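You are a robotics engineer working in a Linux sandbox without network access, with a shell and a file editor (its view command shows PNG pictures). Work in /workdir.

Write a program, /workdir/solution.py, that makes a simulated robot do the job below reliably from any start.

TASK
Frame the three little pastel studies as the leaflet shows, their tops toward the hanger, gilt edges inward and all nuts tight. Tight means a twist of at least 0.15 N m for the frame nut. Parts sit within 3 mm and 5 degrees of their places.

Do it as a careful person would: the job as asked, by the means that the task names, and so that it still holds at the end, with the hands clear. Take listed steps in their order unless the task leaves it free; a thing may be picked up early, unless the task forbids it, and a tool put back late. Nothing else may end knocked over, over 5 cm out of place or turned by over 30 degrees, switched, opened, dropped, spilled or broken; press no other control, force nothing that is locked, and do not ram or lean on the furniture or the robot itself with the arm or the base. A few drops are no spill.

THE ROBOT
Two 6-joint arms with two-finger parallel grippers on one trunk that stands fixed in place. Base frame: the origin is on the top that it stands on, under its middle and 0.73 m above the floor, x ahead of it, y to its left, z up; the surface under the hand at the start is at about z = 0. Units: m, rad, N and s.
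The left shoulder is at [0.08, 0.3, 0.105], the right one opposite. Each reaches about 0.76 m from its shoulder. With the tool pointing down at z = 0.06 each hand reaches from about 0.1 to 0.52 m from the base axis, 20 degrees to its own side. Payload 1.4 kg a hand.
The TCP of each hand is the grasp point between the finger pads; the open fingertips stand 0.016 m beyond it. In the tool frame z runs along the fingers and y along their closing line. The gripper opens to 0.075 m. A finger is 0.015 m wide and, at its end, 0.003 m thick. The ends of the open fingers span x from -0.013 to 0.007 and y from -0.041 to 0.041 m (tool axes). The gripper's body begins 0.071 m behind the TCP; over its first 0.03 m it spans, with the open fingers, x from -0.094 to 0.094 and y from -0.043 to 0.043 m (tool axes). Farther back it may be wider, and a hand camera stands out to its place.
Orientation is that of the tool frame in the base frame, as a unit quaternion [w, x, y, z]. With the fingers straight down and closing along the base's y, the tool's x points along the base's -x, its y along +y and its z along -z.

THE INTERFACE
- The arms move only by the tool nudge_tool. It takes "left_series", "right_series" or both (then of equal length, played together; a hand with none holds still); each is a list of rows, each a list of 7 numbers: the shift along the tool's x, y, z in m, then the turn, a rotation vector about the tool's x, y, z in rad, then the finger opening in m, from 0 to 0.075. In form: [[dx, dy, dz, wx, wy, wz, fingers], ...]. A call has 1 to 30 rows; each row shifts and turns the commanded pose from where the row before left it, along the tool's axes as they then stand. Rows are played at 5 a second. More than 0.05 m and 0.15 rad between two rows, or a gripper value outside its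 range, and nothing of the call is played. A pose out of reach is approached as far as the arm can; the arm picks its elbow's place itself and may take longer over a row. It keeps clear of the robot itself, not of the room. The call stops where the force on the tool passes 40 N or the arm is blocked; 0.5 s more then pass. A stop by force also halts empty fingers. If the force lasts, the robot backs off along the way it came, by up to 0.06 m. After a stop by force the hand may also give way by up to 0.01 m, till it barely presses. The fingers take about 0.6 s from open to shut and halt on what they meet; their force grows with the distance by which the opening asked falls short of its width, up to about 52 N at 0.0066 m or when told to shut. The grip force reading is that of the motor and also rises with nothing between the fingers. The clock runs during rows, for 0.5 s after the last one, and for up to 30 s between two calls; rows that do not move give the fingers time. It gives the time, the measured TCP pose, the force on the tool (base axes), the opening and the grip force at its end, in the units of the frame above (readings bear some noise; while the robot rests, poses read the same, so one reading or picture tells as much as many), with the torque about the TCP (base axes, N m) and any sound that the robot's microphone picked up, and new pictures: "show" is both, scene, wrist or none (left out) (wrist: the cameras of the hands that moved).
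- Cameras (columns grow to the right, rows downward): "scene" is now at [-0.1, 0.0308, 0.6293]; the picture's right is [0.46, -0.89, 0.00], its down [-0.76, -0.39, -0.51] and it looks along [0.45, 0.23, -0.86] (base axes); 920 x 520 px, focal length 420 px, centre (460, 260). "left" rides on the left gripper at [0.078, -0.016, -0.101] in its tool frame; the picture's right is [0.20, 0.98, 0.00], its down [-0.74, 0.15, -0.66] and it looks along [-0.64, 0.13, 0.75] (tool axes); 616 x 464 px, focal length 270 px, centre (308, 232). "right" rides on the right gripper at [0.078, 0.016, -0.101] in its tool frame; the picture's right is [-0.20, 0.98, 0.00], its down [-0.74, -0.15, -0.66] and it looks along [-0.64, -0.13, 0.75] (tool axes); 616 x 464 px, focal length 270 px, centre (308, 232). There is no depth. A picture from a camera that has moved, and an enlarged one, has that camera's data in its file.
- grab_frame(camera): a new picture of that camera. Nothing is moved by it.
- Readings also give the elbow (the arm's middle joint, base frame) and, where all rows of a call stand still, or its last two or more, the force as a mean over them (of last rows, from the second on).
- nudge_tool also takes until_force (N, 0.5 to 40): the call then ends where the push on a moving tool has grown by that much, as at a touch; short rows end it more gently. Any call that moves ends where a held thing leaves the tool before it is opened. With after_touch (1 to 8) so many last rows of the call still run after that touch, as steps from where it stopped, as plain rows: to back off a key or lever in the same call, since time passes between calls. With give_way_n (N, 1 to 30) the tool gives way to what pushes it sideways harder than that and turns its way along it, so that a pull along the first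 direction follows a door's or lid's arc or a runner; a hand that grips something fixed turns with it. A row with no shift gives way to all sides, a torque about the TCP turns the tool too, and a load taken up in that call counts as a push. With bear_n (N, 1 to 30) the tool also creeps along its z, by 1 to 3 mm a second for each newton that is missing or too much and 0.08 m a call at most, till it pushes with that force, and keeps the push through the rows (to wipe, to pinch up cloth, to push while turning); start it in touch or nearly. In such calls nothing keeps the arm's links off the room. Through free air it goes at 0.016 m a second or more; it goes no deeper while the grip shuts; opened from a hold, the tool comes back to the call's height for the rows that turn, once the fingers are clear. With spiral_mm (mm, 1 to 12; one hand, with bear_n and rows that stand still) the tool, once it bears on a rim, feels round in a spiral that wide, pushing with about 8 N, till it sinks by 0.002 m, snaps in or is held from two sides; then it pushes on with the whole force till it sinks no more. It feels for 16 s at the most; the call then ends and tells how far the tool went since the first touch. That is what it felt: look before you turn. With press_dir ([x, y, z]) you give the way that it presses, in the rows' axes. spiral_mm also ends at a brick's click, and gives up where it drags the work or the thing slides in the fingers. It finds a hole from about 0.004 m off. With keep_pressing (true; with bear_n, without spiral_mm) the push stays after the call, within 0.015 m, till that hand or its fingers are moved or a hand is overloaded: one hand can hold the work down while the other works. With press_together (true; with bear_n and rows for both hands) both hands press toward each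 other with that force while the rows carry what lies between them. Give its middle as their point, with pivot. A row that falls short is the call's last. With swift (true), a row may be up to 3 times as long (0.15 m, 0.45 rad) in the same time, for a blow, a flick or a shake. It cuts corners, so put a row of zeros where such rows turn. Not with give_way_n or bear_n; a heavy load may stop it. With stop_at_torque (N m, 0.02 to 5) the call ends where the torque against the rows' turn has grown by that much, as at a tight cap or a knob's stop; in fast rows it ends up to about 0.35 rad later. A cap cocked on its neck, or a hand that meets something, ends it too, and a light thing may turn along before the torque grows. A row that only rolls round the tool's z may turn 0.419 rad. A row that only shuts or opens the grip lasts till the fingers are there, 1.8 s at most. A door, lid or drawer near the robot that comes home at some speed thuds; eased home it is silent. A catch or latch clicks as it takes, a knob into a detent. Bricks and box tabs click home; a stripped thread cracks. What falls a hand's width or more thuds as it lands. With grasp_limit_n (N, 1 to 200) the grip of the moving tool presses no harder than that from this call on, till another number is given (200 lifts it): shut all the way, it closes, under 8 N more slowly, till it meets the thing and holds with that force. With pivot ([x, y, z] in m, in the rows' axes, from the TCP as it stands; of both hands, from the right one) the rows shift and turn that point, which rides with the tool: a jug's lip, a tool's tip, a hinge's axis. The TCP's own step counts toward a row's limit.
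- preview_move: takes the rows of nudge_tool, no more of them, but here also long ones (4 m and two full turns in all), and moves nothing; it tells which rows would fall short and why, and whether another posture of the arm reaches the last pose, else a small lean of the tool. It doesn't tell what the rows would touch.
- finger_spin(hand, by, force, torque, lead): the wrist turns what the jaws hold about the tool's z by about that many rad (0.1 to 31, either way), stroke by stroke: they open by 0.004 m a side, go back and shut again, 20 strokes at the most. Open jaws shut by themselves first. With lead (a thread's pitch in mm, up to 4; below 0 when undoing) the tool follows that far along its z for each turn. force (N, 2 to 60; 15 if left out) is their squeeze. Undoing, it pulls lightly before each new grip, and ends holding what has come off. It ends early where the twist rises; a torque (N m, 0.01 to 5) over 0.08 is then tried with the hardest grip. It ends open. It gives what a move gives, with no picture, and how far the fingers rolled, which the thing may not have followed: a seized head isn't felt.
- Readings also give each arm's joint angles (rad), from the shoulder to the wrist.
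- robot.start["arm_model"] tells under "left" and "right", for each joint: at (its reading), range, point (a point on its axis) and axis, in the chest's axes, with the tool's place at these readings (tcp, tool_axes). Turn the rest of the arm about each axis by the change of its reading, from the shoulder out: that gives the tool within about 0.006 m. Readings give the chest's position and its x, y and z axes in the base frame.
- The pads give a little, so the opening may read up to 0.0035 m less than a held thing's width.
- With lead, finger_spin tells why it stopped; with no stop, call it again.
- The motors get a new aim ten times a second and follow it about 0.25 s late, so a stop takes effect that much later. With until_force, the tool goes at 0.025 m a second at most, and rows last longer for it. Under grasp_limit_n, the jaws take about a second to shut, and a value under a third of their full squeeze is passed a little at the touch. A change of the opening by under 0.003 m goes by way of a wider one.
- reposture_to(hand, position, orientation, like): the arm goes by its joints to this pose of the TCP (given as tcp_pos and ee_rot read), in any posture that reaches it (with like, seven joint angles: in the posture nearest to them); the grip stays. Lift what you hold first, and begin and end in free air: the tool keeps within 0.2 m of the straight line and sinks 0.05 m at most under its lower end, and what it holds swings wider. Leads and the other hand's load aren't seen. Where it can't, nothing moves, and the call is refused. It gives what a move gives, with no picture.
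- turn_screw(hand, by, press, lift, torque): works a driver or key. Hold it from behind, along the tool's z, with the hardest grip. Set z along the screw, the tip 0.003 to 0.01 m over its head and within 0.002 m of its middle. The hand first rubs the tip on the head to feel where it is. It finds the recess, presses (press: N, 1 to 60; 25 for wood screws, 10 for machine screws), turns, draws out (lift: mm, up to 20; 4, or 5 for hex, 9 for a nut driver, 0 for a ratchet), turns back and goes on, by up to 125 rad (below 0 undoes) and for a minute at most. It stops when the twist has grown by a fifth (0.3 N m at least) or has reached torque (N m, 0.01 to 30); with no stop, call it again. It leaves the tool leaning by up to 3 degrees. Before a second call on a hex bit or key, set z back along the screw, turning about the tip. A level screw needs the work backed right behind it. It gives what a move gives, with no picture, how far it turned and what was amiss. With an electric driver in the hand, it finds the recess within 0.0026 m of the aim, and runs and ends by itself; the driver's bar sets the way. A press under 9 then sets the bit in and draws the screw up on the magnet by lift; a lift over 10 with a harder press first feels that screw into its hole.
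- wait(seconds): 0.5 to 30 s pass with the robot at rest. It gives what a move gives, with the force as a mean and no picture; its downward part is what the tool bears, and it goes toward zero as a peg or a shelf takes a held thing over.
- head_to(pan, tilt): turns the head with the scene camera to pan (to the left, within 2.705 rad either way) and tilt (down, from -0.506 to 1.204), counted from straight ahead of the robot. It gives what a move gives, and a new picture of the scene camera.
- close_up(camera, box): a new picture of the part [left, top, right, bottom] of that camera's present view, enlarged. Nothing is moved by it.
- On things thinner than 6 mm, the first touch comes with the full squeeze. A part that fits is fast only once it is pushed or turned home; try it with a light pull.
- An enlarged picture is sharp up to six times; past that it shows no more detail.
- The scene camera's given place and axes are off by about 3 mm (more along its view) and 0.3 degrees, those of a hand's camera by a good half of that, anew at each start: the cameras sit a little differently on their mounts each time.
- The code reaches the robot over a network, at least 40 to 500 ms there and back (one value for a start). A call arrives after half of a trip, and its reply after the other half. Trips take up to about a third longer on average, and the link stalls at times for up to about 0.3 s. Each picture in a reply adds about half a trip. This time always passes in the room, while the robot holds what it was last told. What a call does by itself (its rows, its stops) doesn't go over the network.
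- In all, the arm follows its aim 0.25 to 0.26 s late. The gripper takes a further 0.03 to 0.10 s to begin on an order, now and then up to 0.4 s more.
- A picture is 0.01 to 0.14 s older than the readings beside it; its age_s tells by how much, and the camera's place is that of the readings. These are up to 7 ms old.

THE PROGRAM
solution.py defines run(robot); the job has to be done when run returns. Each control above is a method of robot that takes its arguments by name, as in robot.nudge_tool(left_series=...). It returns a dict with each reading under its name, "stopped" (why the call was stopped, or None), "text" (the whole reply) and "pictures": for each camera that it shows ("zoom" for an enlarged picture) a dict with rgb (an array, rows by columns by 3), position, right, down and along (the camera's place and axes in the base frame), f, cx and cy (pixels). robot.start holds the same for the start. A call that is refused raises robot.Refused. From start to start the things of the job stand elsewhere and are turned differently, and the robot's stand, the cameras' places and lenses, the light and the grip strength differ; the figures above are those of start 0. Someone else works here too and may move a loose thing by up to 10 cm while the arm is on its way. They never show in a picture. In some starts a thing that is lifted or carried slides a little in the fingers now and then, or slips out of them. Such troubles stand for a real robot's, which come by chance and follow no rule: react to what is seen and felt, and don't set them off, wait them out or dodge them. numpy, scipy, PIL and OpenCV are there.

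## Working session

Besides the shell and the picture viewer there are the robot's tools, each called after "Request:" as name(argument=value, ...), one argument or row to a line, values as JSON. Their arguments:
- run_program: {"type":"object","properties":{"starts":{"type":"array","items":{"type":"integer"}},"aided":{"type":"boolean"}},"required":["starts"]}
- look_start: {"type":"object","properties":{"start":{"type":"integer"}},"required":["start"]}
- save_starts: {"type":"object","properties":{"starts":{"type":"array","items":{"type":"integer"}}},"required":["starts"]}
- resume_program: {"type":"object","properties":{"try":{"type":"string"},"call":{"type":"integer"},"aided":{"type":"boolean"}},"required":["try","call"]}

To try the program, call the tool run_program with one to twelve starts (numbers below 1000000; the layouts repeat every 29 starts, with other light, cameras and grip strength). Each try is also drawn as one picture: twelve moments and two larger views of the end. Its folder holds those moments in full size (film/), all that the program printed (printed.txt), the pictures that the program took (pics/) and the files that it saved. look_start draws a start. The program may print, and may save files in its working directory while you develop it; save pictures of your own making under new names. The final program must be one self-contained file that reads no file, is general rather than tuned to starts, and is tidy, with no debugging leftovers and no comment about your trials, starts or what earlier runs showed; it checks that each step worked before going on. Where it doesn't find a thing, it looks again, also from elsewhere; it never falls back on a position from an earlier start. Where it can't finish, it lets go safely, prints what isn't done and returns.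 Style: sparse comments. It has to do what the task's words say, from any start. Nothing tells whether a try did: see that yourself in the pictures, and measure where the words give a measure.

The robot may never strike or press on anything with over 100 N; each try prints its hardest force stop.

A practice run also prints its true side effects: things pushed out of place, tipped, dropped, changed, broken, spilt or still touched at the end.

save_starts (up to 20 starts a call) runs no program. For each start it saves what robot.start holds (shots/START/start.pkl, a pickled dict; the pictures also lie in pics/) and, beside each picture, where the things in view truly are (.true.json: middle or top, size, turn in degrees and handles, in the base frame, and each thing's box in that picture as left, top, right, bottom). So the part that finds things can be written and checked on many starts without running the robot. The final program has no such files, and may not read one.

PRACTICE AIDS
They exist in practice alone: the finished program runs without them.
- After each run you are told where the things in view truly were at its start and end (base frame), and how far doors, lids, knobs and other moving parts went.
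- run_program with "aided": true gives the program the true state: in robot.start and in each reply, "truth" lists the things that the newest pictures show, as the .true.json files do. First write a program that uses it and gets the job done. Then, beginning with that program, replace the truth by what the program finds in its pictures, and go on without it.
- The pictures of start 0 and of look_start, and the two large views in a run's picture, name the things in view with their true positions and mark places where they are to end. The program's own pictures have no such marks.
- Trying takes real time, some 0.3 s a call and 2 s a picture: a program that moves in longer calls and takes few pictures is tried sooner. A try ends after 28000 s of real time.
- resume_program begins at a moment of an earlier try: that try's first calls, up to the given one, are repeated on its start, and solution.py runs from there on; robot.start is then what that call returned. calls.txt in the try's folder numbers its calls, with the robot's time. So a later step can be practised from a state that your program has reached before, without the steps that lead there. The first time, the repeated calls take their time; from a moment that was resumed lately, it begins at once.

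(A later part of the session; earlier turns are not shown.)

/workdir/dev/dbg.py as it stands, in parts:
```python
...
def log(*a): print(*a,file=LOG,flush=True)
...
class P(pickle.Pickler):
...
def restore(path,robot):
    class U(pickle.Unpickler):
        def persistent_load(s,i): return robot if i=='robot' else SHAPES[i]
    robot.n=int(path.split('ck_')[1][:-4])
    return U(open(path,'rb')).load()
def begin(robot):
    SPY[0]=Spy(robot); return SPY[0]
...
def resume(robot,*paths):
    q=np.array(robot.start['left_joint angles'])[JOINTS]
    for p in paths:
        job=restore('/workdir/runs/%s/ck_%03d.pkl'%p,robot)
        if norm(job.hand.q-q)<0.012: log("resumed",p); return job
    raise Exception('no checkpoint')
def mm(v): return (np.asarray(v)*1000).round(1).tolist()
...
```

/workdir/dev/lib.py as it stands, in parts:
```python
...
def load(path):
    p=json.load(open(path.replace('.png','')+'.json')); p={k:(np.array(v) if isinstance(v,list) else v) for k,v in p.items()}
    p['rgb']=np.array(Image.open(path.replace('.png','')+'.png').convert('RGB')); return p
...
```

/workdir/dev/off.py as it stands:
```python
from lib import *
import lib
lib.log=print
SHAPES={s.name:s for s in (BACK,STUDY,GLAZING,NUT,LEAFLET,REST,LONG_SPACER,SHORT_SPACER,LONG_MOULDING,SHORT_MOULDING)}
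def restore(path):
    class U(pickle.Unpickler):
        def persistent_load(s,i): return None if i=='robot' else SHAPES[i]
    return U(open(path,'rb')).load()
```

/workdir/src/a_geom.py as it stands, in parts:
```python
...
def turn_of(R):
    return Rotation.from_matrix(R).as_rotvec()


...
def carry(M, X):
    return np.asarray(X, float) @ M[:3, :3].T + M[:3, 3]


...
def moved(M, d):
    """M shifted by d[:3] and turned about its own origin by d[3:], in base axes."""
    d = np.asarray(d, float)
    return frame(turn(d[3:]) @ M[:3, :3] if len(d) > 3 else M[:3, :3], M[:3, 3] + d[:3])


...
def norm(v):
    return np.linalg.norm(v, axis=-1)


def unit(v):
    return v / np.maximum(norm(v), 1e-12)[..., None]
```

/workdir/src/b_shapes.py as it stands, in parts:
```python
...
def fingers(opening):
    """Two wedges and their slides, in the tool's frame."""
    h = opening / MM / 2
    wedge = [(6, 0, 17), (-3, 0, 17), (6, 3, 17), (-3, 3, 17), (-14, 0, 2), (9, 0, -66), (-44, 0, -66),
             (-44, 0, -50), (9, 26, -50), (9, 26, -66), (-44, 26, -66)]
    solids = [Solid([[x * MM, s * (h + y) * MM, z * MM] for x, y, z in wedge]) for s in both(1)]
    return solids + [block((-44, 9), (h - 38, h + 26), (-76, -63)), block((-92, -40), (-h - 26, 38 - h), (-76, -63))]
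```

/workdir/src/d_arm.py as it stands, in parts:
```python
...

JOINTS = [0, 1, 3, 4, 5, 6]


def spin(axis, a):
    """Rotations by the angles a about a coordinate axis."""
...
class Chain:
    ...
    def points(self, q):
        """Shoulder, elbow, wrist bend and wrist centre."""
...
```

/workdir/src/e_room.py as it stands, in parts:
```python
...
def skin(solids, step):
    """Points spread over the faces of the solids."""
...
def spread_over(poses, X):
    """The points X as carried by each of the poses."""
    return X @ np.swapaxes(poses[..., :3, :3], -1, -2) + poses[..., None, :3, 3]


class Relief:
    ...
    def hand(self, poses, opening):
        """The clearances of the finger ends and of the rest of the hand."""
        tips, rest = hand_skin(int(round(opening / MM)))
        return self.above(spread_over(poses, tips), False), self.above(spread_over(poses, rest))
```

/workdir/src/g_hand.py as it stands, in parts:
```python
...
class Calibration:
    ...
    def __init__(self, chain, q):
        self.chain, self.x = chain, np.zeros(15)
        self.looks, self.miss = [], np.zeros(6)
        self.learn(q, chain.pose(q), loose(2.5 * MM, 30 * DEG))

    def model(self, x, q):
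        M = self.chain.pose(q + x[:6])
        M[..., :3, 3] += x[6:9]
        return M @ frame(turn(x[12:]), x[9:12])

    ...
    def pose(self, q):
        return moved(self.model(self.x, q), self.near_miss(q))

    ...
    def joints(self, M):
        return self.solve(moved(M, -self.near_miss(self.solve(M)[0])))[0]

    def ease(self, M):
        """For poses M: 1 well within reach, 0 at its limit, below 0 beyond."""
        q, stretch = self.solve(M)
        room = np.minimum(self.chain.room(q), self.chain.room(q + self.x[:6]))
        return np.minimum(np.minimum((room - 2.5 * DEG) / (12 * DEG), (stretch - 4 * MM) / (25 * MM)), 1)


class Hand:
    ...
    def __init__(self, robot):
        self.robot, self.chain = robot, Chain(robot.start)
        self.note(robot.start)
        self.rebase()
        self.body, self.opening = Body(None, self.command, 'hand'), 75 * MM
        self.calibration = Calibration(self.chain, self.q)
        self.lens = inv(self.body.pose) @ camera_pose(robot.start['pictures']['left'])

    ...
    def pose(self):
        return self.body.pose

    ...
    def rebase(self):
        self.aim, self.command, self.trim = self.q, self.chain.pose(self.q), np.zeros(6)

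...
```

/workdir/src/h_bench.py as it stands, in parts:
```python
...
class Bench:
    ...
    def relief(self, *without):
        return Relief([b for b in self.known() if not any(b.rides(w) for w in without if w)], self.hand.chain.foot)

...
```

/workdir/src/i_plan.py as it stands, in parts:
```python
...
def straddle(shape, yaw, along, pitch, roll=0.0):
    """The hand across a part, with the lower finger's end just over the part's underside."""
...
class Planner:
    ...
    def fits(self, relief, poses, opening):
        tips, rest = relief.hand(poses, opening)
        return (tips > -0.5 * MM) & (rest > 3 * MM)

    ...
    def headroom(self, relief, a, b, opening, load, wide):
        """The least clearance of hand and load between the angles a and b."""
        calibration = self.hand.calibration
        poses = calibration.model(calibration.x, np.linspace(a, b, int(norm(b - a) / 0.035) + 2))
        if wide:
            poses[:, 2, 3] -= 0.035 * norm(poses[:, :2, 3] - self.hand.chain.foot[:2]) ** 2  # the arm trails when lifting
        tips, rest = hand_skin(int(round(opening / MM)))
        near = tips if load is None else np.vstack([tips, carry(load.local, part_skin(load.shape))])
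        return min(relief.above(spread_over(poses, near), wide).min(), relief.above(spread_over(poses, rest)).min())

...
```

```bash
cd /workdir/dev; cat > t_h.py <<'E'
from off import *
job=restore('/workdir/runs/033_start6/ck_514.pkl'); ch=job.hand.chain
D=pickle.load(open('/workdir/runs/034_start6/prev.pkl','rb'))
import collections,re
print(collections.Counter(re.sub(r'[-\d.]+','',t.split(';')[0]) for _,_,t in D))
print(ch.foot,ch.hip,ch.upper,ch.fore,ch.wrist,ch.hand)
Q=np.array([d[0] for d in D]); W=np.array([d[1] for d in D]); ok=np.array(['every' in d[2] for d in D])
P=ch.pose(Q); S=ch.points(Q)
def seg(X,a,b):
    d=b-a; t=np.clip(((X-a)@d)/(d@d),0,1); return norm(X-a-t[:,None]*d)
F=[]
for q,w,M,sh,el in zip(Q,W,P,S[0],S[1]):
    groups=[skin(fingers(w)[:2],8*MM),skin(fingers(w)[2:]+[PALM],8*MM),skin([LENS,STRUT],8*MM),skin([WRIST],10*MM)] if 0 else None
    F.append(None)
G={w:[skin(fingers(w)[:2],8*MM),skin(fingers(w)[2:]+[PALM],8*MM),skin([LENS,STRUT],8*MM),skin([WRIST],10*MM)] for w in set(W)}
F=[]
for q,w,M,sh,el in zip(Q,W,P,S[0],S[1]):
    row=[]
    for g in G[w]:
        X=carry(M,g)
        row+=[seg(X,ch.foot*[1,1,0],ch.foot*[1,1,0]+[0,0,0.05]).min(),norm(X-sh).min(),seg(X,sh,el).min()]
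    F.append(row)
F=np.array(F)*1e3
print(ok.mean())
for k in range(F.shape[1]): print(['fing','palm','lens','wrist'][k//3],['base','sh','upper'][k%3],'ok min/1%/5%',np.percentile(F[ok,k],[0,1,5]).round(0))
# greedy thresholds
th=F[ok].min(0)
for it in range(3):
  for k in range(len(th)):
    best=min((( ((F>np.r_[th[:k],t,th[k+1:]]).all(1)&~ok).sum()*3+(~(F>np.r_[th[:k],t,th[k+1:]]).all(1)&ok).sum(),t) for t in np.arange(0,120,1)))
    th[k]=best[1]
p=(F>th).all(1); print(th,(p&~ok).sum(),(~p&ok).sum(),ok.sum())
for i in np.flatnonzero(p&~ok): print((Q[i]/DEG).round(),F[i].round(),D[i][2][28:110])
E
python3 t_h.py
```

```text
Counter({'every row is in reach': 632, "left hand would fall short: row  (row : the arm would meet the robot's body": 431, "left hand would fall short: row ,  (row : the arm would meet the robot's body": 137})
[0.06   0.2999 0.1051] 0.020000999975001255 0.2640791926676542 0.252206700941906 0.07400230228141938 [0.0439 0.     0.1663]
0.5266666666666666
fing base ok min/1%/5% [41. 59. 78.]
fing sh ok min/1%/5% [45. 52. 58.]
fing upper ok min/1%/5% [45. 52. 58.]
palm base ok min/1%/5% [66. 79. 94.]
palm sh ok min/1%/5% [45. 52. 59.]
palm upper ok min/1%/5% [45. 52. 59.]
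lens base ok min/1%/5% [ 60.  77. 100.]
lens sh ok min/1%/5% [41. 47. 59.]
lens upper ok min/1%/5% [25. 33. 42.]
wrist base ok min/1%/5% [100. 114. 126.]
wrist sh ok min/1%/5% [60. 75. 87.]
wrist upper ok min/1%/5% [60. 75. 87.]
[  0.  54.   0. 116.   0.   0.  96.   0.  33.   0.   0.   0.] 19 133 632
[ 52. -34. 142.  52.  65. -46.] [145. 107. 107. 154. 112. 112.  98.  62.  62. 181. 135. 135.] row 3 (row 3: the arm would meet the robot's body; short by 0.024 m and 0.75 rad; 
[ 32. -28. 138.  71.  94. -25.] [ 90.  59.  59. 120.  71.  71. 120.  69.  36. 156. 106. 105.] row 3 (row 3: the arm would meet the robot's body; short by 0.029 m and 0.524 rad;
[ 66. -32. 138.  68.  81. -44.] [103.  66.  66. 125.  79.  79. 116.  70.  62. 161. 109. 109.] row 3 (row 3: the arm would meet the robot's body; short by 0.026 m and 0.873 rad;
[ 91. -14. 137.  71.  99. -52.] [103.  75.  75. 122.  78.  78. 164. 121. 105. 156. 112. 111.] row 3 (row 3: the arm would meet the robot's body; short by 0.003 m and 0.175 rad;
[  6.   2. 135.  64.  89. -20.] [103. 102. 102. 131. 107. 107. 109.  56.  37. 168. 139. 138.] row 3 (row 3: the arm would meet the robot's body; short by 0.02 m and 0.227 rad; 
[ 65. -17. 136.  65.  91. -22.] [114.  89.  89. 134.  96.  96. 112.  55.  34. 171. 128. 128.] row 3 (row 3: the arm would meet the robot's body; short by 0.016 m and 0.419 rad;
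[ 31.   4. 132.  76.  68.  23.] [104.  82.  82. 126.  88.  86. 184. 135.  96. 164. 127. 124.] row 3 (row 3: the arm would meet the robot's body; short by 0.007 m and 0.07 rad; 
[ 53. -25. 143.  51.  66. -52.] [134. 106. 106. 142. 108. 108. 100.  77.  77. 169. 131. 131.] row 3 (row 3: the arm would meet the robot's body; short by 0.034 m and 0.873 rad;
[ 26. -33. 149.  47.  48. -70.] [127. 102. 102. 137.  99.  99. 113.  99.  99. 161. 118. 118.] row 2, 3 (row 2: the arm would meet the robot's body; short by 0.002 m and 0.052 r
[-23. -34. 145.  52.  54. -67.] [131.  98.  98. 143. 102. 102. 117.  96.  96. 169. 125. 125.] row 3 (row 3: the arm would meet the robot's body; short by 0.048 m and 0.838 rad;
[101.  19. 132.  66. 106. -27.] [101. 102. 102. 125. 112. 112. 135.  90.  66. 160. 142. 142.] row 3 (row 3: the arm would meet the robot's body; short by 0.01 m and 0.454 rad; 
[ 11. -18. 137.  65.  99. -27.] [115.  86.  86. 135.  97.  97. 121.  69.  52. 169. 126. 126.] row 3 (row 3: the arm would meet the robot's body; short by 0.031 m and 0.401 rad;
[ 23. -31. 142.  59.  54. -69.] [129.  95.  95. 137.  96.  96. 108.  86.  86. 165. 121. 121.] row 3 (row 3: the arm would meet the robot's body; short by 0.026 m and 1.065 rad;
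[ 89. -28. 142.  59. 100. -59.] [115.  84.  84. 126.  90.  90. 158. 120. 117. 157. 114. 114.] row 2, 3 (row 2: the arm would meet the robot's body; short by 0.003 m and 0.07 ra
[  3. -29. 150.  47.  66. -74.] [110.  95.  95. 119.  90.  90. 128. 110. 110. 144. 110. 110.] row 2, 3 (row 2: the arm would meet the robot's body; short by 0.009 m and 0.157 r
[ 23. -20. 148.  51.  59. -84.] [111.  98.  98. 119.  95.  95. 135. 122. 122. 146. 114. 114.] row 2, 3 (row 2: the arm would meet the robot's body; short by 0.01 m and 0.192 ra
[ 32. -26. 141.  61.  73. -65.] [109.  78.  78. 125.  88.  88. 127.  98.  98. 159. 115. 115.] row 3 (row 3: the arm would meet the robot's body; short by 0.03 m and 1.047 rad; 
[ 35. -30. 139.  67.  93. -41.] [100.  63.  63. 125.  79.  79. 129.  84.  73. 160. 111. 111.] row 3 (row 3: the arm would meet the robot's body; short by 0.026 m and 0.698 rad;
[112.   7. 138.  59. 129. -59.] [151. 135. 135. 146. 128. 127. 203. 166. 141. 161. 140. 140.] row 3 (row 3: the arm would meet the robot's body; short by 0.034 m and 0.942 rad;
```

```bash
cd /workdir; python3 - <<'E'
import json,glob,numpy as np
R=[]
for f in sorted(glob.glob('shots/*/pics/000_scene.true.json'),key=lambda s:int(s.split('/')[1])):
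    t=json.load(open(f))['things']
    sm=min((x for x in t if x['name']=='short moulding'),key=lambda x:x['centre'][0],default=None)
    b=[x for x in t if x['name']=='frame back'][0]
    n=max((x for x in t if x['name']=='frame nut'),key=lambda x:x['centre'][0])
    print(f.split('/')[1],b['centre'][:2],b['yaw'],sm['centre'][:2],n['centre'][:2],'r %.3f'%np.hypot(n['centre'][0]-.06,n['centre'][1]-.3))
E
cat > solution.py <<'E'
import sys; sys.path.insert(0,'/workdir/dev')
from dbg import *
def run(robot):
    raw=robot
    robot=begin(robot); job=resume(robot,('033_start6',514))
    bench,hand,plan=job.bench,job.hand,job.plan; ch=hand.chain; cal=hand.calibration
    def row(A,B):
        M=inv(A)@B; return np.r_[M[:3,3],turn_of(M[:3,:3]),0.040].round(4).tolist()
    hand.go([moved(hand.pose,[0.12,-0.05,0.06])])
    part=min((p for p in bench.parts if p.shape is SHORT_MOULDING),key=lambda p:p.pose[0,3]); P0=part.pose
    for dx,dy in ((0,0),(-23,-9),(-45,10)):
      part.pose=moved(P0,[dx*MM,dy*MM,0]); relief=bench.relief(part)
      for yaw in (0,180):
        log('dx',dx,'yaw',yaw)
        for along in range(-60,61,15):
            s=''
            for pitch in range(-45,46,5):
                M=part.pose@straddle(SHORT_MOULDING,yaw*DEG,along*MM,pitch*DEG)
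                if cal.ease(M)<0: s+='.'; continue
                qs=np.linspace(hand.aim,cal.joints(M),4); P=[hand.command]+list(ch.pose(qs[1:]))
                t=raw.preview_move(left_series=[row(A,B) for A,B in zip(P,P[1:])])['text']
                ok='every' in t; f=plan.fits(relief,M,0.035)
                s+='OoXx'[2*(not ok)+(not f)]
            log('%4d'%along,s,mm(M[:2,3]))
E
```

```text
0 [0.501, 0.146] -179.0 [0.153, 0.243] [0.746, 0.221] r 0.691
1 [0.503, 0.149] -180.0 [0.156, 0.248] [0.748, 0.223] r 0.692
2 [0.515, 0.138] -177.0 [0.163, 0.223] [0.756, 0.22] r 0.701
3 [0.51, 0.138] -178.0 [0.16, 0.229] [0.753, 0.216] r 0.698
4 [0.512, 0.147] -179.0 [0.163, 0.242] [0.755, 0.223] r 0.699
5 [0.503, 0.122] 178.0 [0.16, 0.235] [0.75, 0.184] r 0.700
6 [0.519, 0.138] 178.0 [0.176, 0.252] [0.766, 0.2] r 0.713
7 [0.504, 0.137] 178.0 [0.162, 0.252] [0.752, 0.199] r 0.699
8 [0.517, 0.142] -180.0 [0.169, 0.242] [0.762, 0.215] r 0.707
9 [0.508, 0.146] 179.0 [0.162, 0.252] [0.754, 0.215] r 0.699
10 [0.496, 0.139] 179.0 [0.152, 0.249] [0.743, 0.205] r 0.690
11 [0.521, 0.134] -179.0 [0.173, 0.232] [0.766, 0.208] r 0.712
12 [0.504, 0.142] 178.0 [0.16, 0.254] [0.751, 0.206] r 0.697
13 [0.518, 0.146] -179.0 [0.169, 0.241] [0.761, 0.222] r 0.705
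14 [0.524, 0.135] 179.0 [0.178, 0.241] [0.77, 0.203] r 0.717
15 [0.505, 0.135] 178.0 [0.162, 0.248] [0.753, 0.198] r 0.700
16 [0.523, 0.14] 180.0 [0.176, 0.242] [0.768, 0.211] r 0.714
17 [0.498, 0.145] 180.0 [0.151, 0.247] [0.743, 0.215] r 0.688
18 [0.499, 0.148] -179.0 [0.151, 0.246] [0.743, 0.222] r 0.687
19 [0.509, 0.13] -179.0 [0.16, 0.227] [0.753, 0.205] r 0.699
20 [0.513, 0.14] -179.0 [0.165, 0.238] [0.757, 0.214] r 0.702
21 [0.498, 0.139] 179.0 [0.153, 0.246] [0.744, 0.207] r 0.690
22 [0.507, 0.128] 180.0 [0.161, 0.232] [0.753, 0.198] r 0.700
23 [0.51, 0.139] -179.0 [0.162, 0.235] [0.754, 0.214] r 0.699
24 [0.524, 0.143] -180.0 [0.176, 0.242] [0.768, 0.217] r 0.713
25 [0.504, 0.128] 180.0 [0.157, 0.232] [0.749, 0.199] r 0.696
26 [0.505, 0.141] -178.0 [0.155, 0.233] [0.748, 0.22] r 0.693
27 [0.514, 0.134] 179.0 [0.168, 0.239] [0.759, 0.203] r 0.706
28 [0.504, 0.132] 179.0 [0.159, 0.239] [0.751, 0.2] r 0.698
```

Request:
resume_program(
  try="033_start6",
  call=514,
  aided=true,
)

```text
start 6: the program ran to its end; ended at 700 s after 734 calls; force stops 0; side effects: none; picture: runs/035_start6/film.png
truly, at the start (base frame, m): frame back middle [0.519, 0.138, 0.039], turned 178.0 degrees; little hill study middle [0.412, 0.295, 0.017], turned 178.0 degrees; little birch study middle [0.568, 0.289, 0.017], turned 178.0 degrees; little pear study middle [0.49, 0.292, 0.017], turned 178.0 degrees; long spacer middle [0.755, 0.298, 0.018], turned 178.0 degrees; short spacer middle [0.224, 0.08, 0.018], turned -92.0 degrees; long moulding middle [0.339, 0.141, 0.016], turned -92.0 degrees; short moulding middle [0.231, 0.25, 0.016], turned -92.0 degrees; long spacer middle [0.753, 0.25, 0.018], turned 178.0 degrees; short spacer middle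 [0.169, 0.082, 0.018], turned -92.0 degrees; long moulding middle [0.283, 0.143, 0.016], turned -92.0 degrees; short moulding middle [0.176, 0.252, 0.016], turned -92.0 degrees; glazing sheet middle [0.765, 0.025, 0.036], turned -92.0 degrees; frame nut middle [0.766, 0.2, 0.016], turned 178.0 degrees; frame nut middle [0.706, 0.202, 0.016], turned 178.0 degrees; frame nut middle [0.345, 0.316, 0.016], turned 178.0 degrees
truly, at the end (base frame, m): frame back middle [0.388, 0.168, 0.039], turned -124.0 degrees; little hill study middle [0.42, 0.235, 0.026], turned -124.0 degrees; little birch study middle [0.378, 0.174, 0.026], turned -124.0 degrees; little pear study middle [0.337, 0.114, 0.026], turned -124.0 degrees; long spacer middle [0.435, 0.136, 0.03], turned -124.0 degrees; long moulding middle [0.435, 0.136, 0.049], turned 56.0 degrees; short moulding middle [0.309, 0.07, 0.049], turned -34.0 degrees; long spacer middle [0.322, 0.213, 0.03], turned -124.0 degrees; short spacer middle [0.308, 0.07, 0.03], turned -34.0 degrees; long moulding middle [0.321, 0.212, 0.049], turned -124.0 degrees; short moulding middle [0.176, 0.252, 0.016], turned -92.0 degrees; glazing sheet middle [0.379, 0.175, 0.041], turned -124.0 degrees; frame nut middle [0.766, 0.2, 0.016], turned 178.0 degrees; frame nut middle [0.706, 0.202, 0.016], turned 178.0 degrees; frame nut middle [0.345, 0.316, 0.016], turned 178.0 degrees; frame nut middle [0.289, 0.318, 0.016], turned 178.0 degrees
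```

```bash
cd /workdir; cat runs/035*/log.txt
```

```text
resumed ('033_start6', 514)
dx 0 yaw 0
 -60 .....XXXXXXXXXXXXXx [178.7, 310.6]
 -45 .....XXXXXXXXXXXXXx [178.1, 295.6]
 -30 ....XXXXXXXXXXXXXXx [177.5, 280.6]
 -15 ...XXXXXXXXXXXXXXXx [176.9, 265.6]
   0 ..XXXXXXXXXXXXXXXOo [176.3, 250.7]
  15 .XXXXXXXXXXXXXXOOOo [175.7, 235.7]
  30 XXXXXXXXXXXXXOOOOOo [175.1, 220.7]
  45 XXXXXXXXXXXOOOOOOOo [174.5, 205.7]
  60 XXXXXXXXXOOOOOOOOOo [173.9, 190.7]
dx 0 yaw 180
 -60 ...........OOOOOOOo [174.5, 204.8]
 -45 ..........XXXXXXOOo [175.1, 219.8]
 -30 .........XXXXXXXXXo [175.7, 234.8]
 -15 ........XXXXXXXXXXo [176.3, 249.8]
   0 .......XXXXXXXXXXXo [176.9, 264.8]
  15 ......XXXXXXXXXXXOo [177.5, 279.8]
  30 .....XXXXXXXXXXXOOo [178.1, 294.8]
  45 ....XXXXXXXXXXOOOOo [178.7, 309.7]
  60 ...XXXXXXXXXOOOOOOo [179.3, 324.7]
dx -23 yaw 0
 -60 .....XXXxxxXXXXXXXx [155.7, 301.6]
 -45 ....XXXxxXXXXXXXXXx [155.1, 286.6]
 -30 ....xxXXXXXXXXXXXXx [154.5, 271.6]
 -15 ...xXXXXXXXXXXXXXXx [153.9, 256.6]
   0 ..xXXXXXXXXXXXXXXXx [153.3, 241.7]
  15 .xXXXXXXXXXXXXXXOOo [152.7, 226.7]
  30 XXXXXXXXXXXXXXOOOOo [152.1, 211.7]
  45 XXXXXXXXXXXXOOOOOOo [151.5, 196.7]
  60 XXXXXXXXXXOOOOOOOOo [150.9, 181.7]
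dx -23 yaw 180
 -60 ............xxxxxxx [151.5, 195.8]
 -45 ...........xxXxxxxx [152.1, 210.8]
 -30 ..........XxxXxxXxx [152.7, 225.8]
 -15 .........xXxxXxxxXx [153.3, 240.8]
   0 ........XXXXXXXxxxx [153.9, 255.8]
  15 .......XXXXXXxxXXXx [154.5, 270.8]
  30 ......XXXXXxXXXXXXx [155.1, 285.8]
  45 .....XXXXxXXXXXXXXx [155.7, 300.7]
  60 .....XXxXXXXXXXXXXx [156.3, 315.7]
dx -45 yaw 0
 -60 .........xxxxxxxxxx [133.7, 320.6]
 -45 ........xxxxxxxxxxx [133.1, 305.6]
 -30 .......xxxxxxxxxxxx [132.5, 290.6]
 -15 ......xxxxxxxxxxxxx [131.9, 275.6]
   0 .....xxxxxxxxXXXXXx [131.3, 260.7]
  15 ...xxxxxxxXXXXXXXXx [130.7, 245.7]
  30 ..xxxxxxXXXXXXXXXXx [130.1, 230.7]
  45 .xxxxXXXXXXXXXXXOOo [129.5, 215.7]
  60 xxxXxxxXXXXXXXOOOOo [128.9, 200.7]
dx -45 yaw 180
 -60 ............xxxxxxx [129.5, 214.8]
 -45 ...........xxxxxxxx [130.1, 229.8]
 -30 ..........xxxxxxxxx [130.7, 244.8]
 -15 .........xxxxxxxxxx [131.3, 259.8]
   0 .........xxxxxxxxxx [131.9, 274.8]
  15 ........xxxxxxxxxxx [132.5, 289.8]
  30 .......xxxxxxxxxxxx [133.1, 304.8]
  45 ......xxxxxxxxxxxxx [133.7, 319.7]
  60 .....xxxxxxxXXXXXXx [134.3, 334.7]
```

```bash
cd /workdir/dev; cat > t_h.py <<'E'
from off import *
from scipy.optimize import minimize
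job=restore('/workdir/runs/033_start6/ck_514.pkl'); ch=job.hand.chain
D=pickle.load(open('/workdir/runs/034_start6/prev.pkl','rb'))
import collections,re
print(collections.Counter(re.sub(r'[-\d.]+','',';'.join(t.split(';')[2:3]))[:70] for _,_,t in D))
Q=np.array([d[0] for d in D]); W=np.array([d[1] for d in D]); ok=np.array(['every' in d[2] for d in D])
bad=np.array(['no clear posture' in d[2] for d in D]); print(ok.sum(),bad.sum())
keep=ok|bad; Q,W,ok=Q[keep],W[keep],ok[keep]
P=ch.pose(Q); S=ch.points(Q)
def seg(X,a,b):
    d=(b-a)[:,None]; t=np.clip(((X-a[:,None])*d).sum(-1)/(d*d).sum(-1),0,1); return norm(X-a[:,None]-t[...,None]*d)
def clear(p):
    H=p[:20].reshape(5,4); X=spread_over(P,H[:,:3]*MM)
    f=np.tile(ch.foot*[1,1,0],(len(P),1))
    d=np.stack([seg(X,f,f+[0,0,p[20]*MM])/MM-p[21],norm(X-S[0][:,None])/MM-p[22],seg(X,S[0],S[1])/MM-p[23]],-1)-H[:,3][None,:,None]
    return -2*np.log(np.exp(-np.clip(d,-100,300)/2).sum((1,2))),d
def loss(p):
    c=clear(p)[0]; return np.logaddexp(0,-np.where(ok,c,-c)/2).mean()+1e-6*((p-p0)**2).sum()
p0=np.array([-20,25,-50,25, -20,-25,-50,25, 85,-17,-109,22, -60,0,-80,35, 0,0,0,10, 60,40,45,35.])
r=minimize(loss,p0,method='L-BFGS-B',options=dict(maxiter=300)); p=r.x
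c,d=clear(p); print(r.fun,((c>0)!=ok).sum(),len(ok)); print(p[:20].reshape(5,4).round(),p[20:].round())
print(collections.Counter(d.reshape(len(d),-1).argmin(1)[np.abs(c)<15]))
for i in np.flatnonzero((c>0)!=ok): print((Q[i]/DEG).round(),W[i],ok[i],round(c[i]),(P[i,:3,3]*1e3).round())
E
python3 t_h.py
```

```text
Counter({'': 632, ' no clear posture reaches the last pose from here)': 278, ' no clear posture reaches the last pose from here': 238, ' another posture of the arm reaches the last pose)': 52})
632 516
0.14867475938961677 39 1148
[[  12.   53.  -51.   -3.]
 [  -3.  -39. -142.   57.]
 [  73.  -25. -126.   16.]
 [ -49.    4.  -82.   47.]
 [  -6.   15.   -8.   16.]] [60. 40. 44. 52.]
Counter({np.int64(8): 113, np.int64(2): 87, np.int64(5): 73, np.int64(11): 28, np.int64(14): 11})
[ 61. -31. 151.  68. 126. 102.] 0.046 True -1 [164. 241.  26.]
[ -1.  -4. 150.  61.  64.  26.] 0.028 False 5 [119. 209.  26.]
[ 17.  -2. 138.  71.  71.  19.] 0.028 False 6 [120. 210.  51.]
[ 85. -29. 141.  74.  92. -83.] 0.028 False 5 [118. 194.  61.]
[ -7. -21. 149.  60.  76.  43.] 0.028 False 2 [155. 243.  25.]
[ 47.   4. 137.  78. 112. -34.] 0.046 True -1 [171. 306.  70.]
[ 55.   3. 133.  79.  95. -23.] 0.028 True -3 [130. 257.  62.]
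[ 37. -25. 139.  73.  88. -58.] 0.028 True -1 [163. 263.  62.]
[ 79. -65. 158.  55. 110.  41.] 0.046 True -12 [114. 180.  42.]
[ 67.  -5. 141.  68. 122. -51.] 0.028 True -1 [208. 250.  66.]
[ 22. -10. 133.  80.  83.  -1.] 0.028 True 0 [128. 252.  79.]
[ 66. -32. 138.  68.  81. -44.] 0.028 False 4 [114. 190.  72.]
[ 91. -14. 137.  71.  99. -52.] 0.028 False 8 [118. 189.  59.]
[  6.   2. 135.  64.  89. -20.] 0.028 False 2 [180. 299.  21.]
[ 19. -35. 151.  59.  92.  36.] 0.028 False 2 [151. 248.  25.]
[-10. -23. 139.  77.  76.  44.] 0.046 True -3 [154. 246.  79.]
[ 61. -47. 145.  66. 106.  76.] 0.028 True -1 [130. 187.  69.]
[ 49.  10. 133.  77. 104. -17.] 0.028 True -5 [150. 275.  54.]
[ 21. -29. 148.  61.  79.  36.] 0.028 True -1 [134. 211.  36.]
[ 31.   4. 132.  76.  68.  23.] 0.028 False 22 [105. 182.  66.]
[ 93.   3. 141.  62. 102. -33.] 0.028 False 0 [113. 209.  15.]
[ 22. -39. 156.  52.  83.  23.] 0.028 True -4 [142. 227.  10.]
[ 73. -13. 138.  73. 115. -36.] 0.028 True 0 [177. 238.  79.]
[ 16. -28. 149.  58.  83.  15.] 0.046 True -1 [145. 244.  23.]
[ 37.   6. 134.  70.  80.  27.] 0.046 False 23 [109. 201.  36.]
[101.  19. 132.  66. 106. -27.] 0.028 False 20 [104. 184.  12.]
[ 56. -40. 159.  30. 116.  34.] 0.046 False 23 [203. 177.  20.]
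[ 22.   6. 134.  73.  74.  27.] 0.046 False 15 [121. 206.  48.]
[ 38. -17. 139.  72.  81.  44.] 0.046 False 1 [102. 195.  60.]
[-12. -30. 139.  73.  97.  62.] 0.028 True -5 [170. 307.  67.]
[-31.  12. 140.  71.  74.  18.] 0.046 True -1 [140. 279.  35.]
[ 24. -22. 150.  62.  86.  73.] 0.046 False 4 [128. 211.  14.]
[ 33. -59. 147.  71. 121.  58.] 0.046 True -3 [174. 292.  83.]
[ 48. -42. 158.  46. 117.  55.] 0.028 False 16 [186. 224.  13.]
[ 56. -14. 139.  69.  90.  16.] 0.028 False 15 [103. 214.  47.]
[112.   7. 138.  59. 129. -59.] 0.028 False 25 [131. 114.  46.]
[ 21.  -0. 145.  64.  89.  14.] 0.028 True 0 [110. 266.  13.]
[ 31. -15. 154.  39. 118. -77.] 0.046 True -3 [255. 318.  15.]
[ 45.  -4. 133.  75.  82.   3.] 0.046 False 6 [107. 218.  59.]
```

```bash
cd /workdir/dev; cat > t_h.py <<'E'
from off import *
from scipy.optimize import minimize
job=restore('/workdir/runs/033_start6/ck_514.pkl'); ch=job.hand.chain; cal=job.hand.calibration; bench=job.bench
D=pickle.load(open('/workdir/runs/034_start6/prev.pkl','rb'))
D=[d for d in D if 'every' in d[2] or 'no clear' in d[2]]
Q=[d[0] for d in D]; ok=['every' in d[2] for d in D]; n0=len(Q)
part=min((p for p in bench.parts if p.shape is SHORT_MOULDING),key=lambda p:p.pose[0,3]); P0=part.pose
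L=[l for l in open('/workdir/runs/035_start6/log.txt').read().split('\n')[1:] if l and not l.startswith('dx')]; k=0
for dx,dy in ((0,0),(-23,-9),(-45,10)):
    for yaw in (0,180):
        for along in range(-60,61,15):
            s=L[k].split()[1]; k+=1
            for pitch,c in zip(range(-45,46,5),s):
                if c!='.': Q.append(cal.joints(moved(P0,[dx*MM,dy*MM,0])@straddle(SHORT_MOULDING,yaw*DEG,along*MM,pitch*DEG))); ok.append(c in 'Oo')
Q=np.array(Q); ok=np.array(ok)
def seg(X,a,b):
    d=(b-a)[:,None]; t=np.clip(((X-a[:,None])*d).sum(-1)/(d*d).sum(-1),0,1); return norm(X-a[:,None]-t[...,None]*d)
for name,QQ in (('read',Q),('true',Q+cal.x[:6])):
  P=ch.pose(QQ); S=ch.points(QQ)
  def clear(p):
    H=p.reshape(-1,4); X=spread_over(P,H[:,:3]*MM)
    d=seg(X,S[0],S[1])/MM-H[:,3]
    return -1*np.log(np.exp(-np.clip(d,-100,300)/1).sum(1)),d
  for p0 in ([0,0,-30,70, 85,-17,-109,60, -44,0,-90,90],[0,0,-10,60, 85,-17,-109,60, -44,0,-90,90,-44,0,-150,90],[0,0,-10,60, 85,-17,-109,60, -44,30,-80,70,-44,-30,-80,70,-44,0,-150,90]):
    p0=np.array(p0,float)
    def loss(p):
        c=clear(p)[0]; return np.logaddexp(0,-np.where(ok,c,-c)/2).mean()+3e-6*((p-p0)**2).sum()
    r=minimize(loss,p0,method='L-BFGS-B',options=dict(maxiter=300)); p=r.x
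    c,d=clear(p); print(name,'%.3f'%r.fun,((c>0)!=ok)[:n0].sum(),((c>0)!=ok)[n0:].sum(),'false ok beyond 5mm',((c>5)&~ok).sum(),p.reshape(-1,4).round().tolist())
E
python3 t_h.py
```

```text
read 0.159 43 24 false ok beyond 5mm 16 [[-0.0, -0.0, -30.0, 70.0], [61.0, -29.0, -132.0, 81.0], [-25.0, -4.0, -61.0, 107.0]]
read 0.159 42 22 false ok beyond 5mm 15 [[0.0, 0.0, -10.0, 61.0], [60.0, -29.0, -131.0, 81.0], [-26.0, -3.0, -61.0, 107.0], [-40.0, -5.0, -152.0, 87.0]]
read 0.145 40 21 false ok beyond 5mm 16 [[0.0, 2.0, -11.0, 62.0], [67.0, -28.0, -130.0, 76.0], [-21.0, 14.0, -59.0, 93.0], [-14.0, -44.0, -106.0, 90.0], [-40.0, -7.0, -152.0, 87.0]]
true 0.150 44 16 false ok beyond 5mm 16 [[-11.0, 35.0, -27.0, 44.0], [61.0, -25.0, -128.0, 72.0], [-28.0, -6.0, -69.0, 88.0]]
true 0.150 44 16 false ok beyond 5mm 16 [[-8.0, 40.0, -22.0, 39.0], [61.0, -25.0, -128.0, 72.0], [-29.0, -6.0, -69.0, 88.0], [-42.0, -10.0, -154.0, 81.0]]
true 0.140 43 12 false ok beyond 5mm 15 [[-7.0, -5.0, -17.0, 54.0], [64.0, -25.0, -122.0, 68.0], [-27.0, 12.0, -60.0, 75.0], [-19.0, -36.0, -101.0, 80.0], [-42.0, -11.0, -153.0, 81.0]]
```

```bash
cd /workdir; python3 - <<'E'
p='src/d_arm.py'; s=open(p).read()
s=s.replace('''JOINTS = [0, 1, 3, 4, 5, 6]
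''','''JOINTS = [0, 1, 3, 4, 5, 6]
# Balls round the hand's camera and body (middle, radius) that the upper arm's axis has to stay out of.
KEEP_OUT = np.array([[61, -25, -128, 72], [-28, -6, -69, 88]]) * MM
''')
s+='''
    def elbow_room(self, q):
        """How far the hand keeps off the upper arm."""
        shoulder, elbow = self.points(q)[:2, ..., None, :]
        X, axis = spread_over(self.pose(q), KEEP_OUT[:, :3]) - shoulder, unit(elbow - shoulder)
        foot = np.clip((X * axis).sum(-1, keepdims=True), 0, self.upper) * axis
        return (norm(X - foot) - KEEP_OUT[:, 3]).min(-1)
'''
open(p,'w').write(s)
p='src/g_hand.py'; s=open(p).read()
s=s.replace("        self.looks, self.miss = [], np.zeros(6)\n","        self.looks, self.miss, self.shyness = [], np.zeros(6), 4 * MM\n")
s=s.replace('''        return np.minimum(np.minimum((room - 2.5 * DEG) / (12 * DEG), (stretch - 4 * MM) / (25 * MM)), 1)
''','''        limits = (room - 2.5 * DEG) / (12 * DEG), (stretch - 4 * MM) / (25 * MM), self.elbow_room(q) / (20 * MM)
        return np.minimum(np.min(limits, 0), 1)

    def elbow_room(self, q):
        return self.chain.elbow_room(q + self.x[:6]) - self.shyness
''')
s=s.replace('''                self.rebase()
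                return reply['stopped']''','''                self.rebase()
                self.calibration.shyness += 4 * MM * ("robot's body" in reply['text'])
                return reply['stopped']''')
open(p,'w').write(s)
p='src/i_plan.py'; s=open(p).read()
s=s.replace('''        poses = calibration.model(calibration.x, np.linspace(a, b, int(norm(b - a) / 0.035) + 2))
''','''        line = np.linspace(a, b, int(norm(b - a) / 0.035) + 2)
        poses, own = calibration.model(calibration.x, line), calibration.elbow_room(line)
        if own.min() < min(own[0], own[-1], 0) - 2 * MM:
            return -1.0
''')
open(p,'w').write(s)
p='dev/dbg.py'; s=open(p).read()
s=s.replace('log("resumed",p); return job','log("resumed",p); upgrade(job); return job')
s+='''
def upgrade(job):
    c=job.hand.calibration
    if not hasattr(c,'shyness'): c.shyness=4*MM
'''
open(p,'w').write(s)
p='dev/off.py'; s=open(p).read()
s=s.replace("    return U(open(path,'rb')).load()","    job=U(open(path,'rb')).load(); c=job.hand.calibration\n    if not hasattr(c,'shyness'): c.shyness=4*MM\n    return job")
open(p,'w').write(s)
E
cd dev; for s in 0 18 6; do echo start $s; python3 t_plan.py $s 2>&1 | cut -c1-200 | tail -13; done
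```

```text
start 0
slide back [500.8 157.5 9.0 | yaw 1.00 lean 0.00] -> [498.1 177.3 9.0 | yaw 46.04 lean 0.00] by long spacer [0.0 68.0 12.0 | yaw 180.00 lean 0.00] [-23.3 0.0 20.8 | yaw 180.00 lean 170.00] 3.8s
place short spacer [125.0 0.0 12.0 | yaw 90.00 lean 0.00] cost 1.14 grip [-17.6 0.0 20.9 | yaw 0.00 lean 155.00] 0.0s
place glazing [0.0 0.0 30.0 | yaw 0.00 lean 0.00] cost 1.04 grip [0.2 -76.0 5.4 | yaw -17.23 lean 119.50] 0.0s
place long moulding [0.0 68.0 33.0 | yaw 180.00 lean 0.00] cost 0.98 grip [15.9 0.0 20.2 | yaw 0.00 lean 165.00] 0.1s
place long moulding [0.0 -68.0 33.0 | yaw 0.00 lean 0.00] cost 1.37 grip [-17.6 0.0 19.7 | yaw 180.00 lean 155.00] 0.0s
place short moulding [-125.0 0.0 33.0 | yaw -90.00 lean 0.00] cost 0.16 grip [-1.7 0.0 20.8 | yaw 0.00 lean 170.00] 0.1s
slide back [498.1 177.3 9.0 | yaw 46.04 lean 0.00] -> [347.0 199.4 9.0 | yaw 6.87 lean 0.00] by short moulding [-125.0 0.0 33.0 | yaw -90.00 lean 0.00] [-36.9 0.0 20.5 | yaw 0.00 lean 175.00] 0.9s
place short moulding [125.0 0.0 33.0 | yaw 90.00 lean 0.00] cost 1.88 grip [30.9 0.0 19.7 | yaw 0.00 lean 155.00] 0.0s
place nut [-125.0 -68.0 47.0 | yaw 0.00 lean 0.00] cost 0.00 grip [0.0 0.0 21.5 | yaw 0.00 lean 180.00] 0.1s
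place nut [-125.0 68.0 47.0 | yaw 0.00 lean 0.00] cost 0.00 grip [0.0 0.0 21.5 | yaw 0.00 lean 180.00] 0.0s
slide nut [686.0 220.0 9.0 | yaw -179.00 lean 0.00] -> [547.6 328.8 9.0 | yaw -179.00 lean 0.00] by nut [686.0 220.0 9.0 | yaw -179.00 lean 0.00] [6.1 -3.5 20.8 | yaw 150.00 lean 135.00] 0.6s
place nut [125.0 68.0 47.0 | yaw 0.00 lean 0.00] cost 1.94 grip [0.0 0.0 21.5 | yaw 0.00 lean 180.00] 0.0s
stuck ['nut']
start 18
slide back [498.8 159.5 9.0 | yaw 1.00 lean 0.00] -> [496.1 179.3 9.0 | yaw 46.04 lean 0.00] by long spacer [0.0 68.0 12.0 | yaw 180.00 lean 0.00] [-23.3 0.0 20.8 | yaw 180.00 lean 170.00] 3.9s
place short spacer [125.0 0.0 12.0 | yaw 90.00 lean 0.00] cost 1.12 grip [-17.6 0.0 20.9 | yaw 0.00 lean 155.00] 0.0s
place glazing [0.0 0.0 30.0 | yaw 0.00 lean 0.00] cost 1.04 grip [0.2 -76.0 5.4 | yaw -17.23 lean 119.50] 0.0s
place long moulding [0.0 68.0 33.0 | yaw 180.00 lean 0.00] cost 1.01 grip [15.9 0.0 20.2 | yaw 0.00 lean 165.00] 0.1s
place long moulding [0.0 -68.0 33.0 | yaw 0.00 lean 0.00] cost 1.28 grip [-17.6 0.0 19.7 | yaw 180.00 lean 155.00] 0.0s
place short moulding [-125.0 0.0 33.0 | yaw -90.00 lean 0.00] cost 0.13 grip [-0.9 0.0 20.5 | yaw 0.00 lean 175.00] 0.1s
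slide back [496.1 179.3 9.0 | yaw 46.04 lean 0.00] -> [345.0 201.4 9.0 | yaw 6.87 lean 0.00] by short moulding [-125.0 0.0 33.0 | yaw -90.00 lean 0.00] [-36.9 0.0 20.5 | yaw 0.00 lean 175.00] 1.0s
place short moulding [125.0 0.0 33.0 | yaw 90.00 lean 0.00] cost 2.17 grip [30.9 0.0 19.7 | yaw 0.00 lean 155.00] 0.0s
place nut [-125.0 -68.0 47.0 | yaw 0.00 lean 0.00] cost 0.00 grip [0.0 0.0 21.5 | yaw 0.00 lean 180.00] 0.1s
place nut [-125.0 68.0 47.0 | yaw 0.00 lean 0.00] cost 0.00 grip [0.0 0.0 21.5 | yaw 0.00 lean 180.00] 0.0s
slide nut [683.0 222.0 9.0 | yaw -179.00 lean 0.00] -> [544.6 330.8 9.0 | yaw -179.00 lean 0.00] by nut [683.0 222.0 9.0 | yaw -179.00 lean 0.00] [6.1 -3.5 20.8 | yaw 150.00 lean 135.00] 0.6s
place nut [125.0 68.0 47.0 | yaw 0.00 lean 0.00] cost 1.62 grip [0.0 0.0 21.5 | yaw 0.00 lean 180.00] 0.0s
stuck ['nut']
start 6
place short spacer [125.0 0.0 12.0 | yaw 90.00 lean 0.00] cost 1.95 grip [-18.3 0.0 20.7 | yaw 0.00 lean 150.00] 0.0s
place glazing [0.0 0.0 30.0 | yaw 0.00 lean 0.00] cost 1.04 grip [0.2 -76.0 5.4 | yaw -17.23 lean 119.50] 0.0s
place long moulding [0.0 68.0 33.0 | yaw 180.00 lean 0.00] cost 1.63 grip [29.3 0.0 20.2 | yaw 0.00 lean 165.00] 0.1s
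place long moulding [0.0 -68.0 33.0 | yaw 0.00 lean 0.00] cost 2.13 grip [-31.7 0.0 19.2 | yaw 180.00 lean 150.00] 0.0s
place short moulding [-125.0 0.0 33.0 | yaw -90.00 lean 0.00] cost 0.16 grip [-1.7 0.0 20.8 | yaw 0.00 lean 170.00] 0.1s
slide back [521.8 184.7 9.0 | yaw 45.34 lean 0.00] -> [341.5 171.8 9.0 | yaw 41.12 lean 0.00] by long moulding [0.0 68.0 33.0 | yaw 180.00 lean 0.00] [62.1 -0.0 20.5 | yaw 180.00 lean 175.00] 1.1s
place short moulding [125.0 0.0 33.0 | yaw 90.00 lean 0.00] cost 0.20 grip [14.2 -0.0 20.5 | yaw 180.00 lean 175.00] 0.0s
place nut [-125.0 -68.0 47.0 | yaw 0.00 lean 0.00] cost 0.00 grip [0.0 0.0 21.5 | yaw 0.00 lean 180.00] 0.1s
place nut [-125.0 68.0 47.0 | yaw 0.00 lean 0.00] cost 0.11 grip [0.0 0.0 21.5 | yaw 0.00 lean 180.00] 0.0s
slide nut [706.0 202.0 9.0 | yaw 178.00 lean 0.00] -> [582.9 296.7 9.0 | yaw 178.00 lean 0.00] by nut [706.0 202.0 9.0 | yaw 178.00 lean 0.00] [6.8 -1.8 20.8 | yaw 165.00 lean 135.00] 0.7s
slide nut [582.9 296.7 9.0 | yaw 178.00 lean 0.00] -> [506.5 289.0 9.0 | yaw 178.00 lean 0.00] by nut [582.9 296.7 9.0 | yaw 178.00 lean 0.00] [3.4 -0.0 22.5 | yaw 180.00 lean 160.00] 0.5s
place nut [125.0 68.0 47.0 | yaw 0.00 lean 0.00] cost 0.02 grip [0.0 0.0 21.5 | yaw 0.00 lean 180.00] 0.0s
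stuck ['nut']
```

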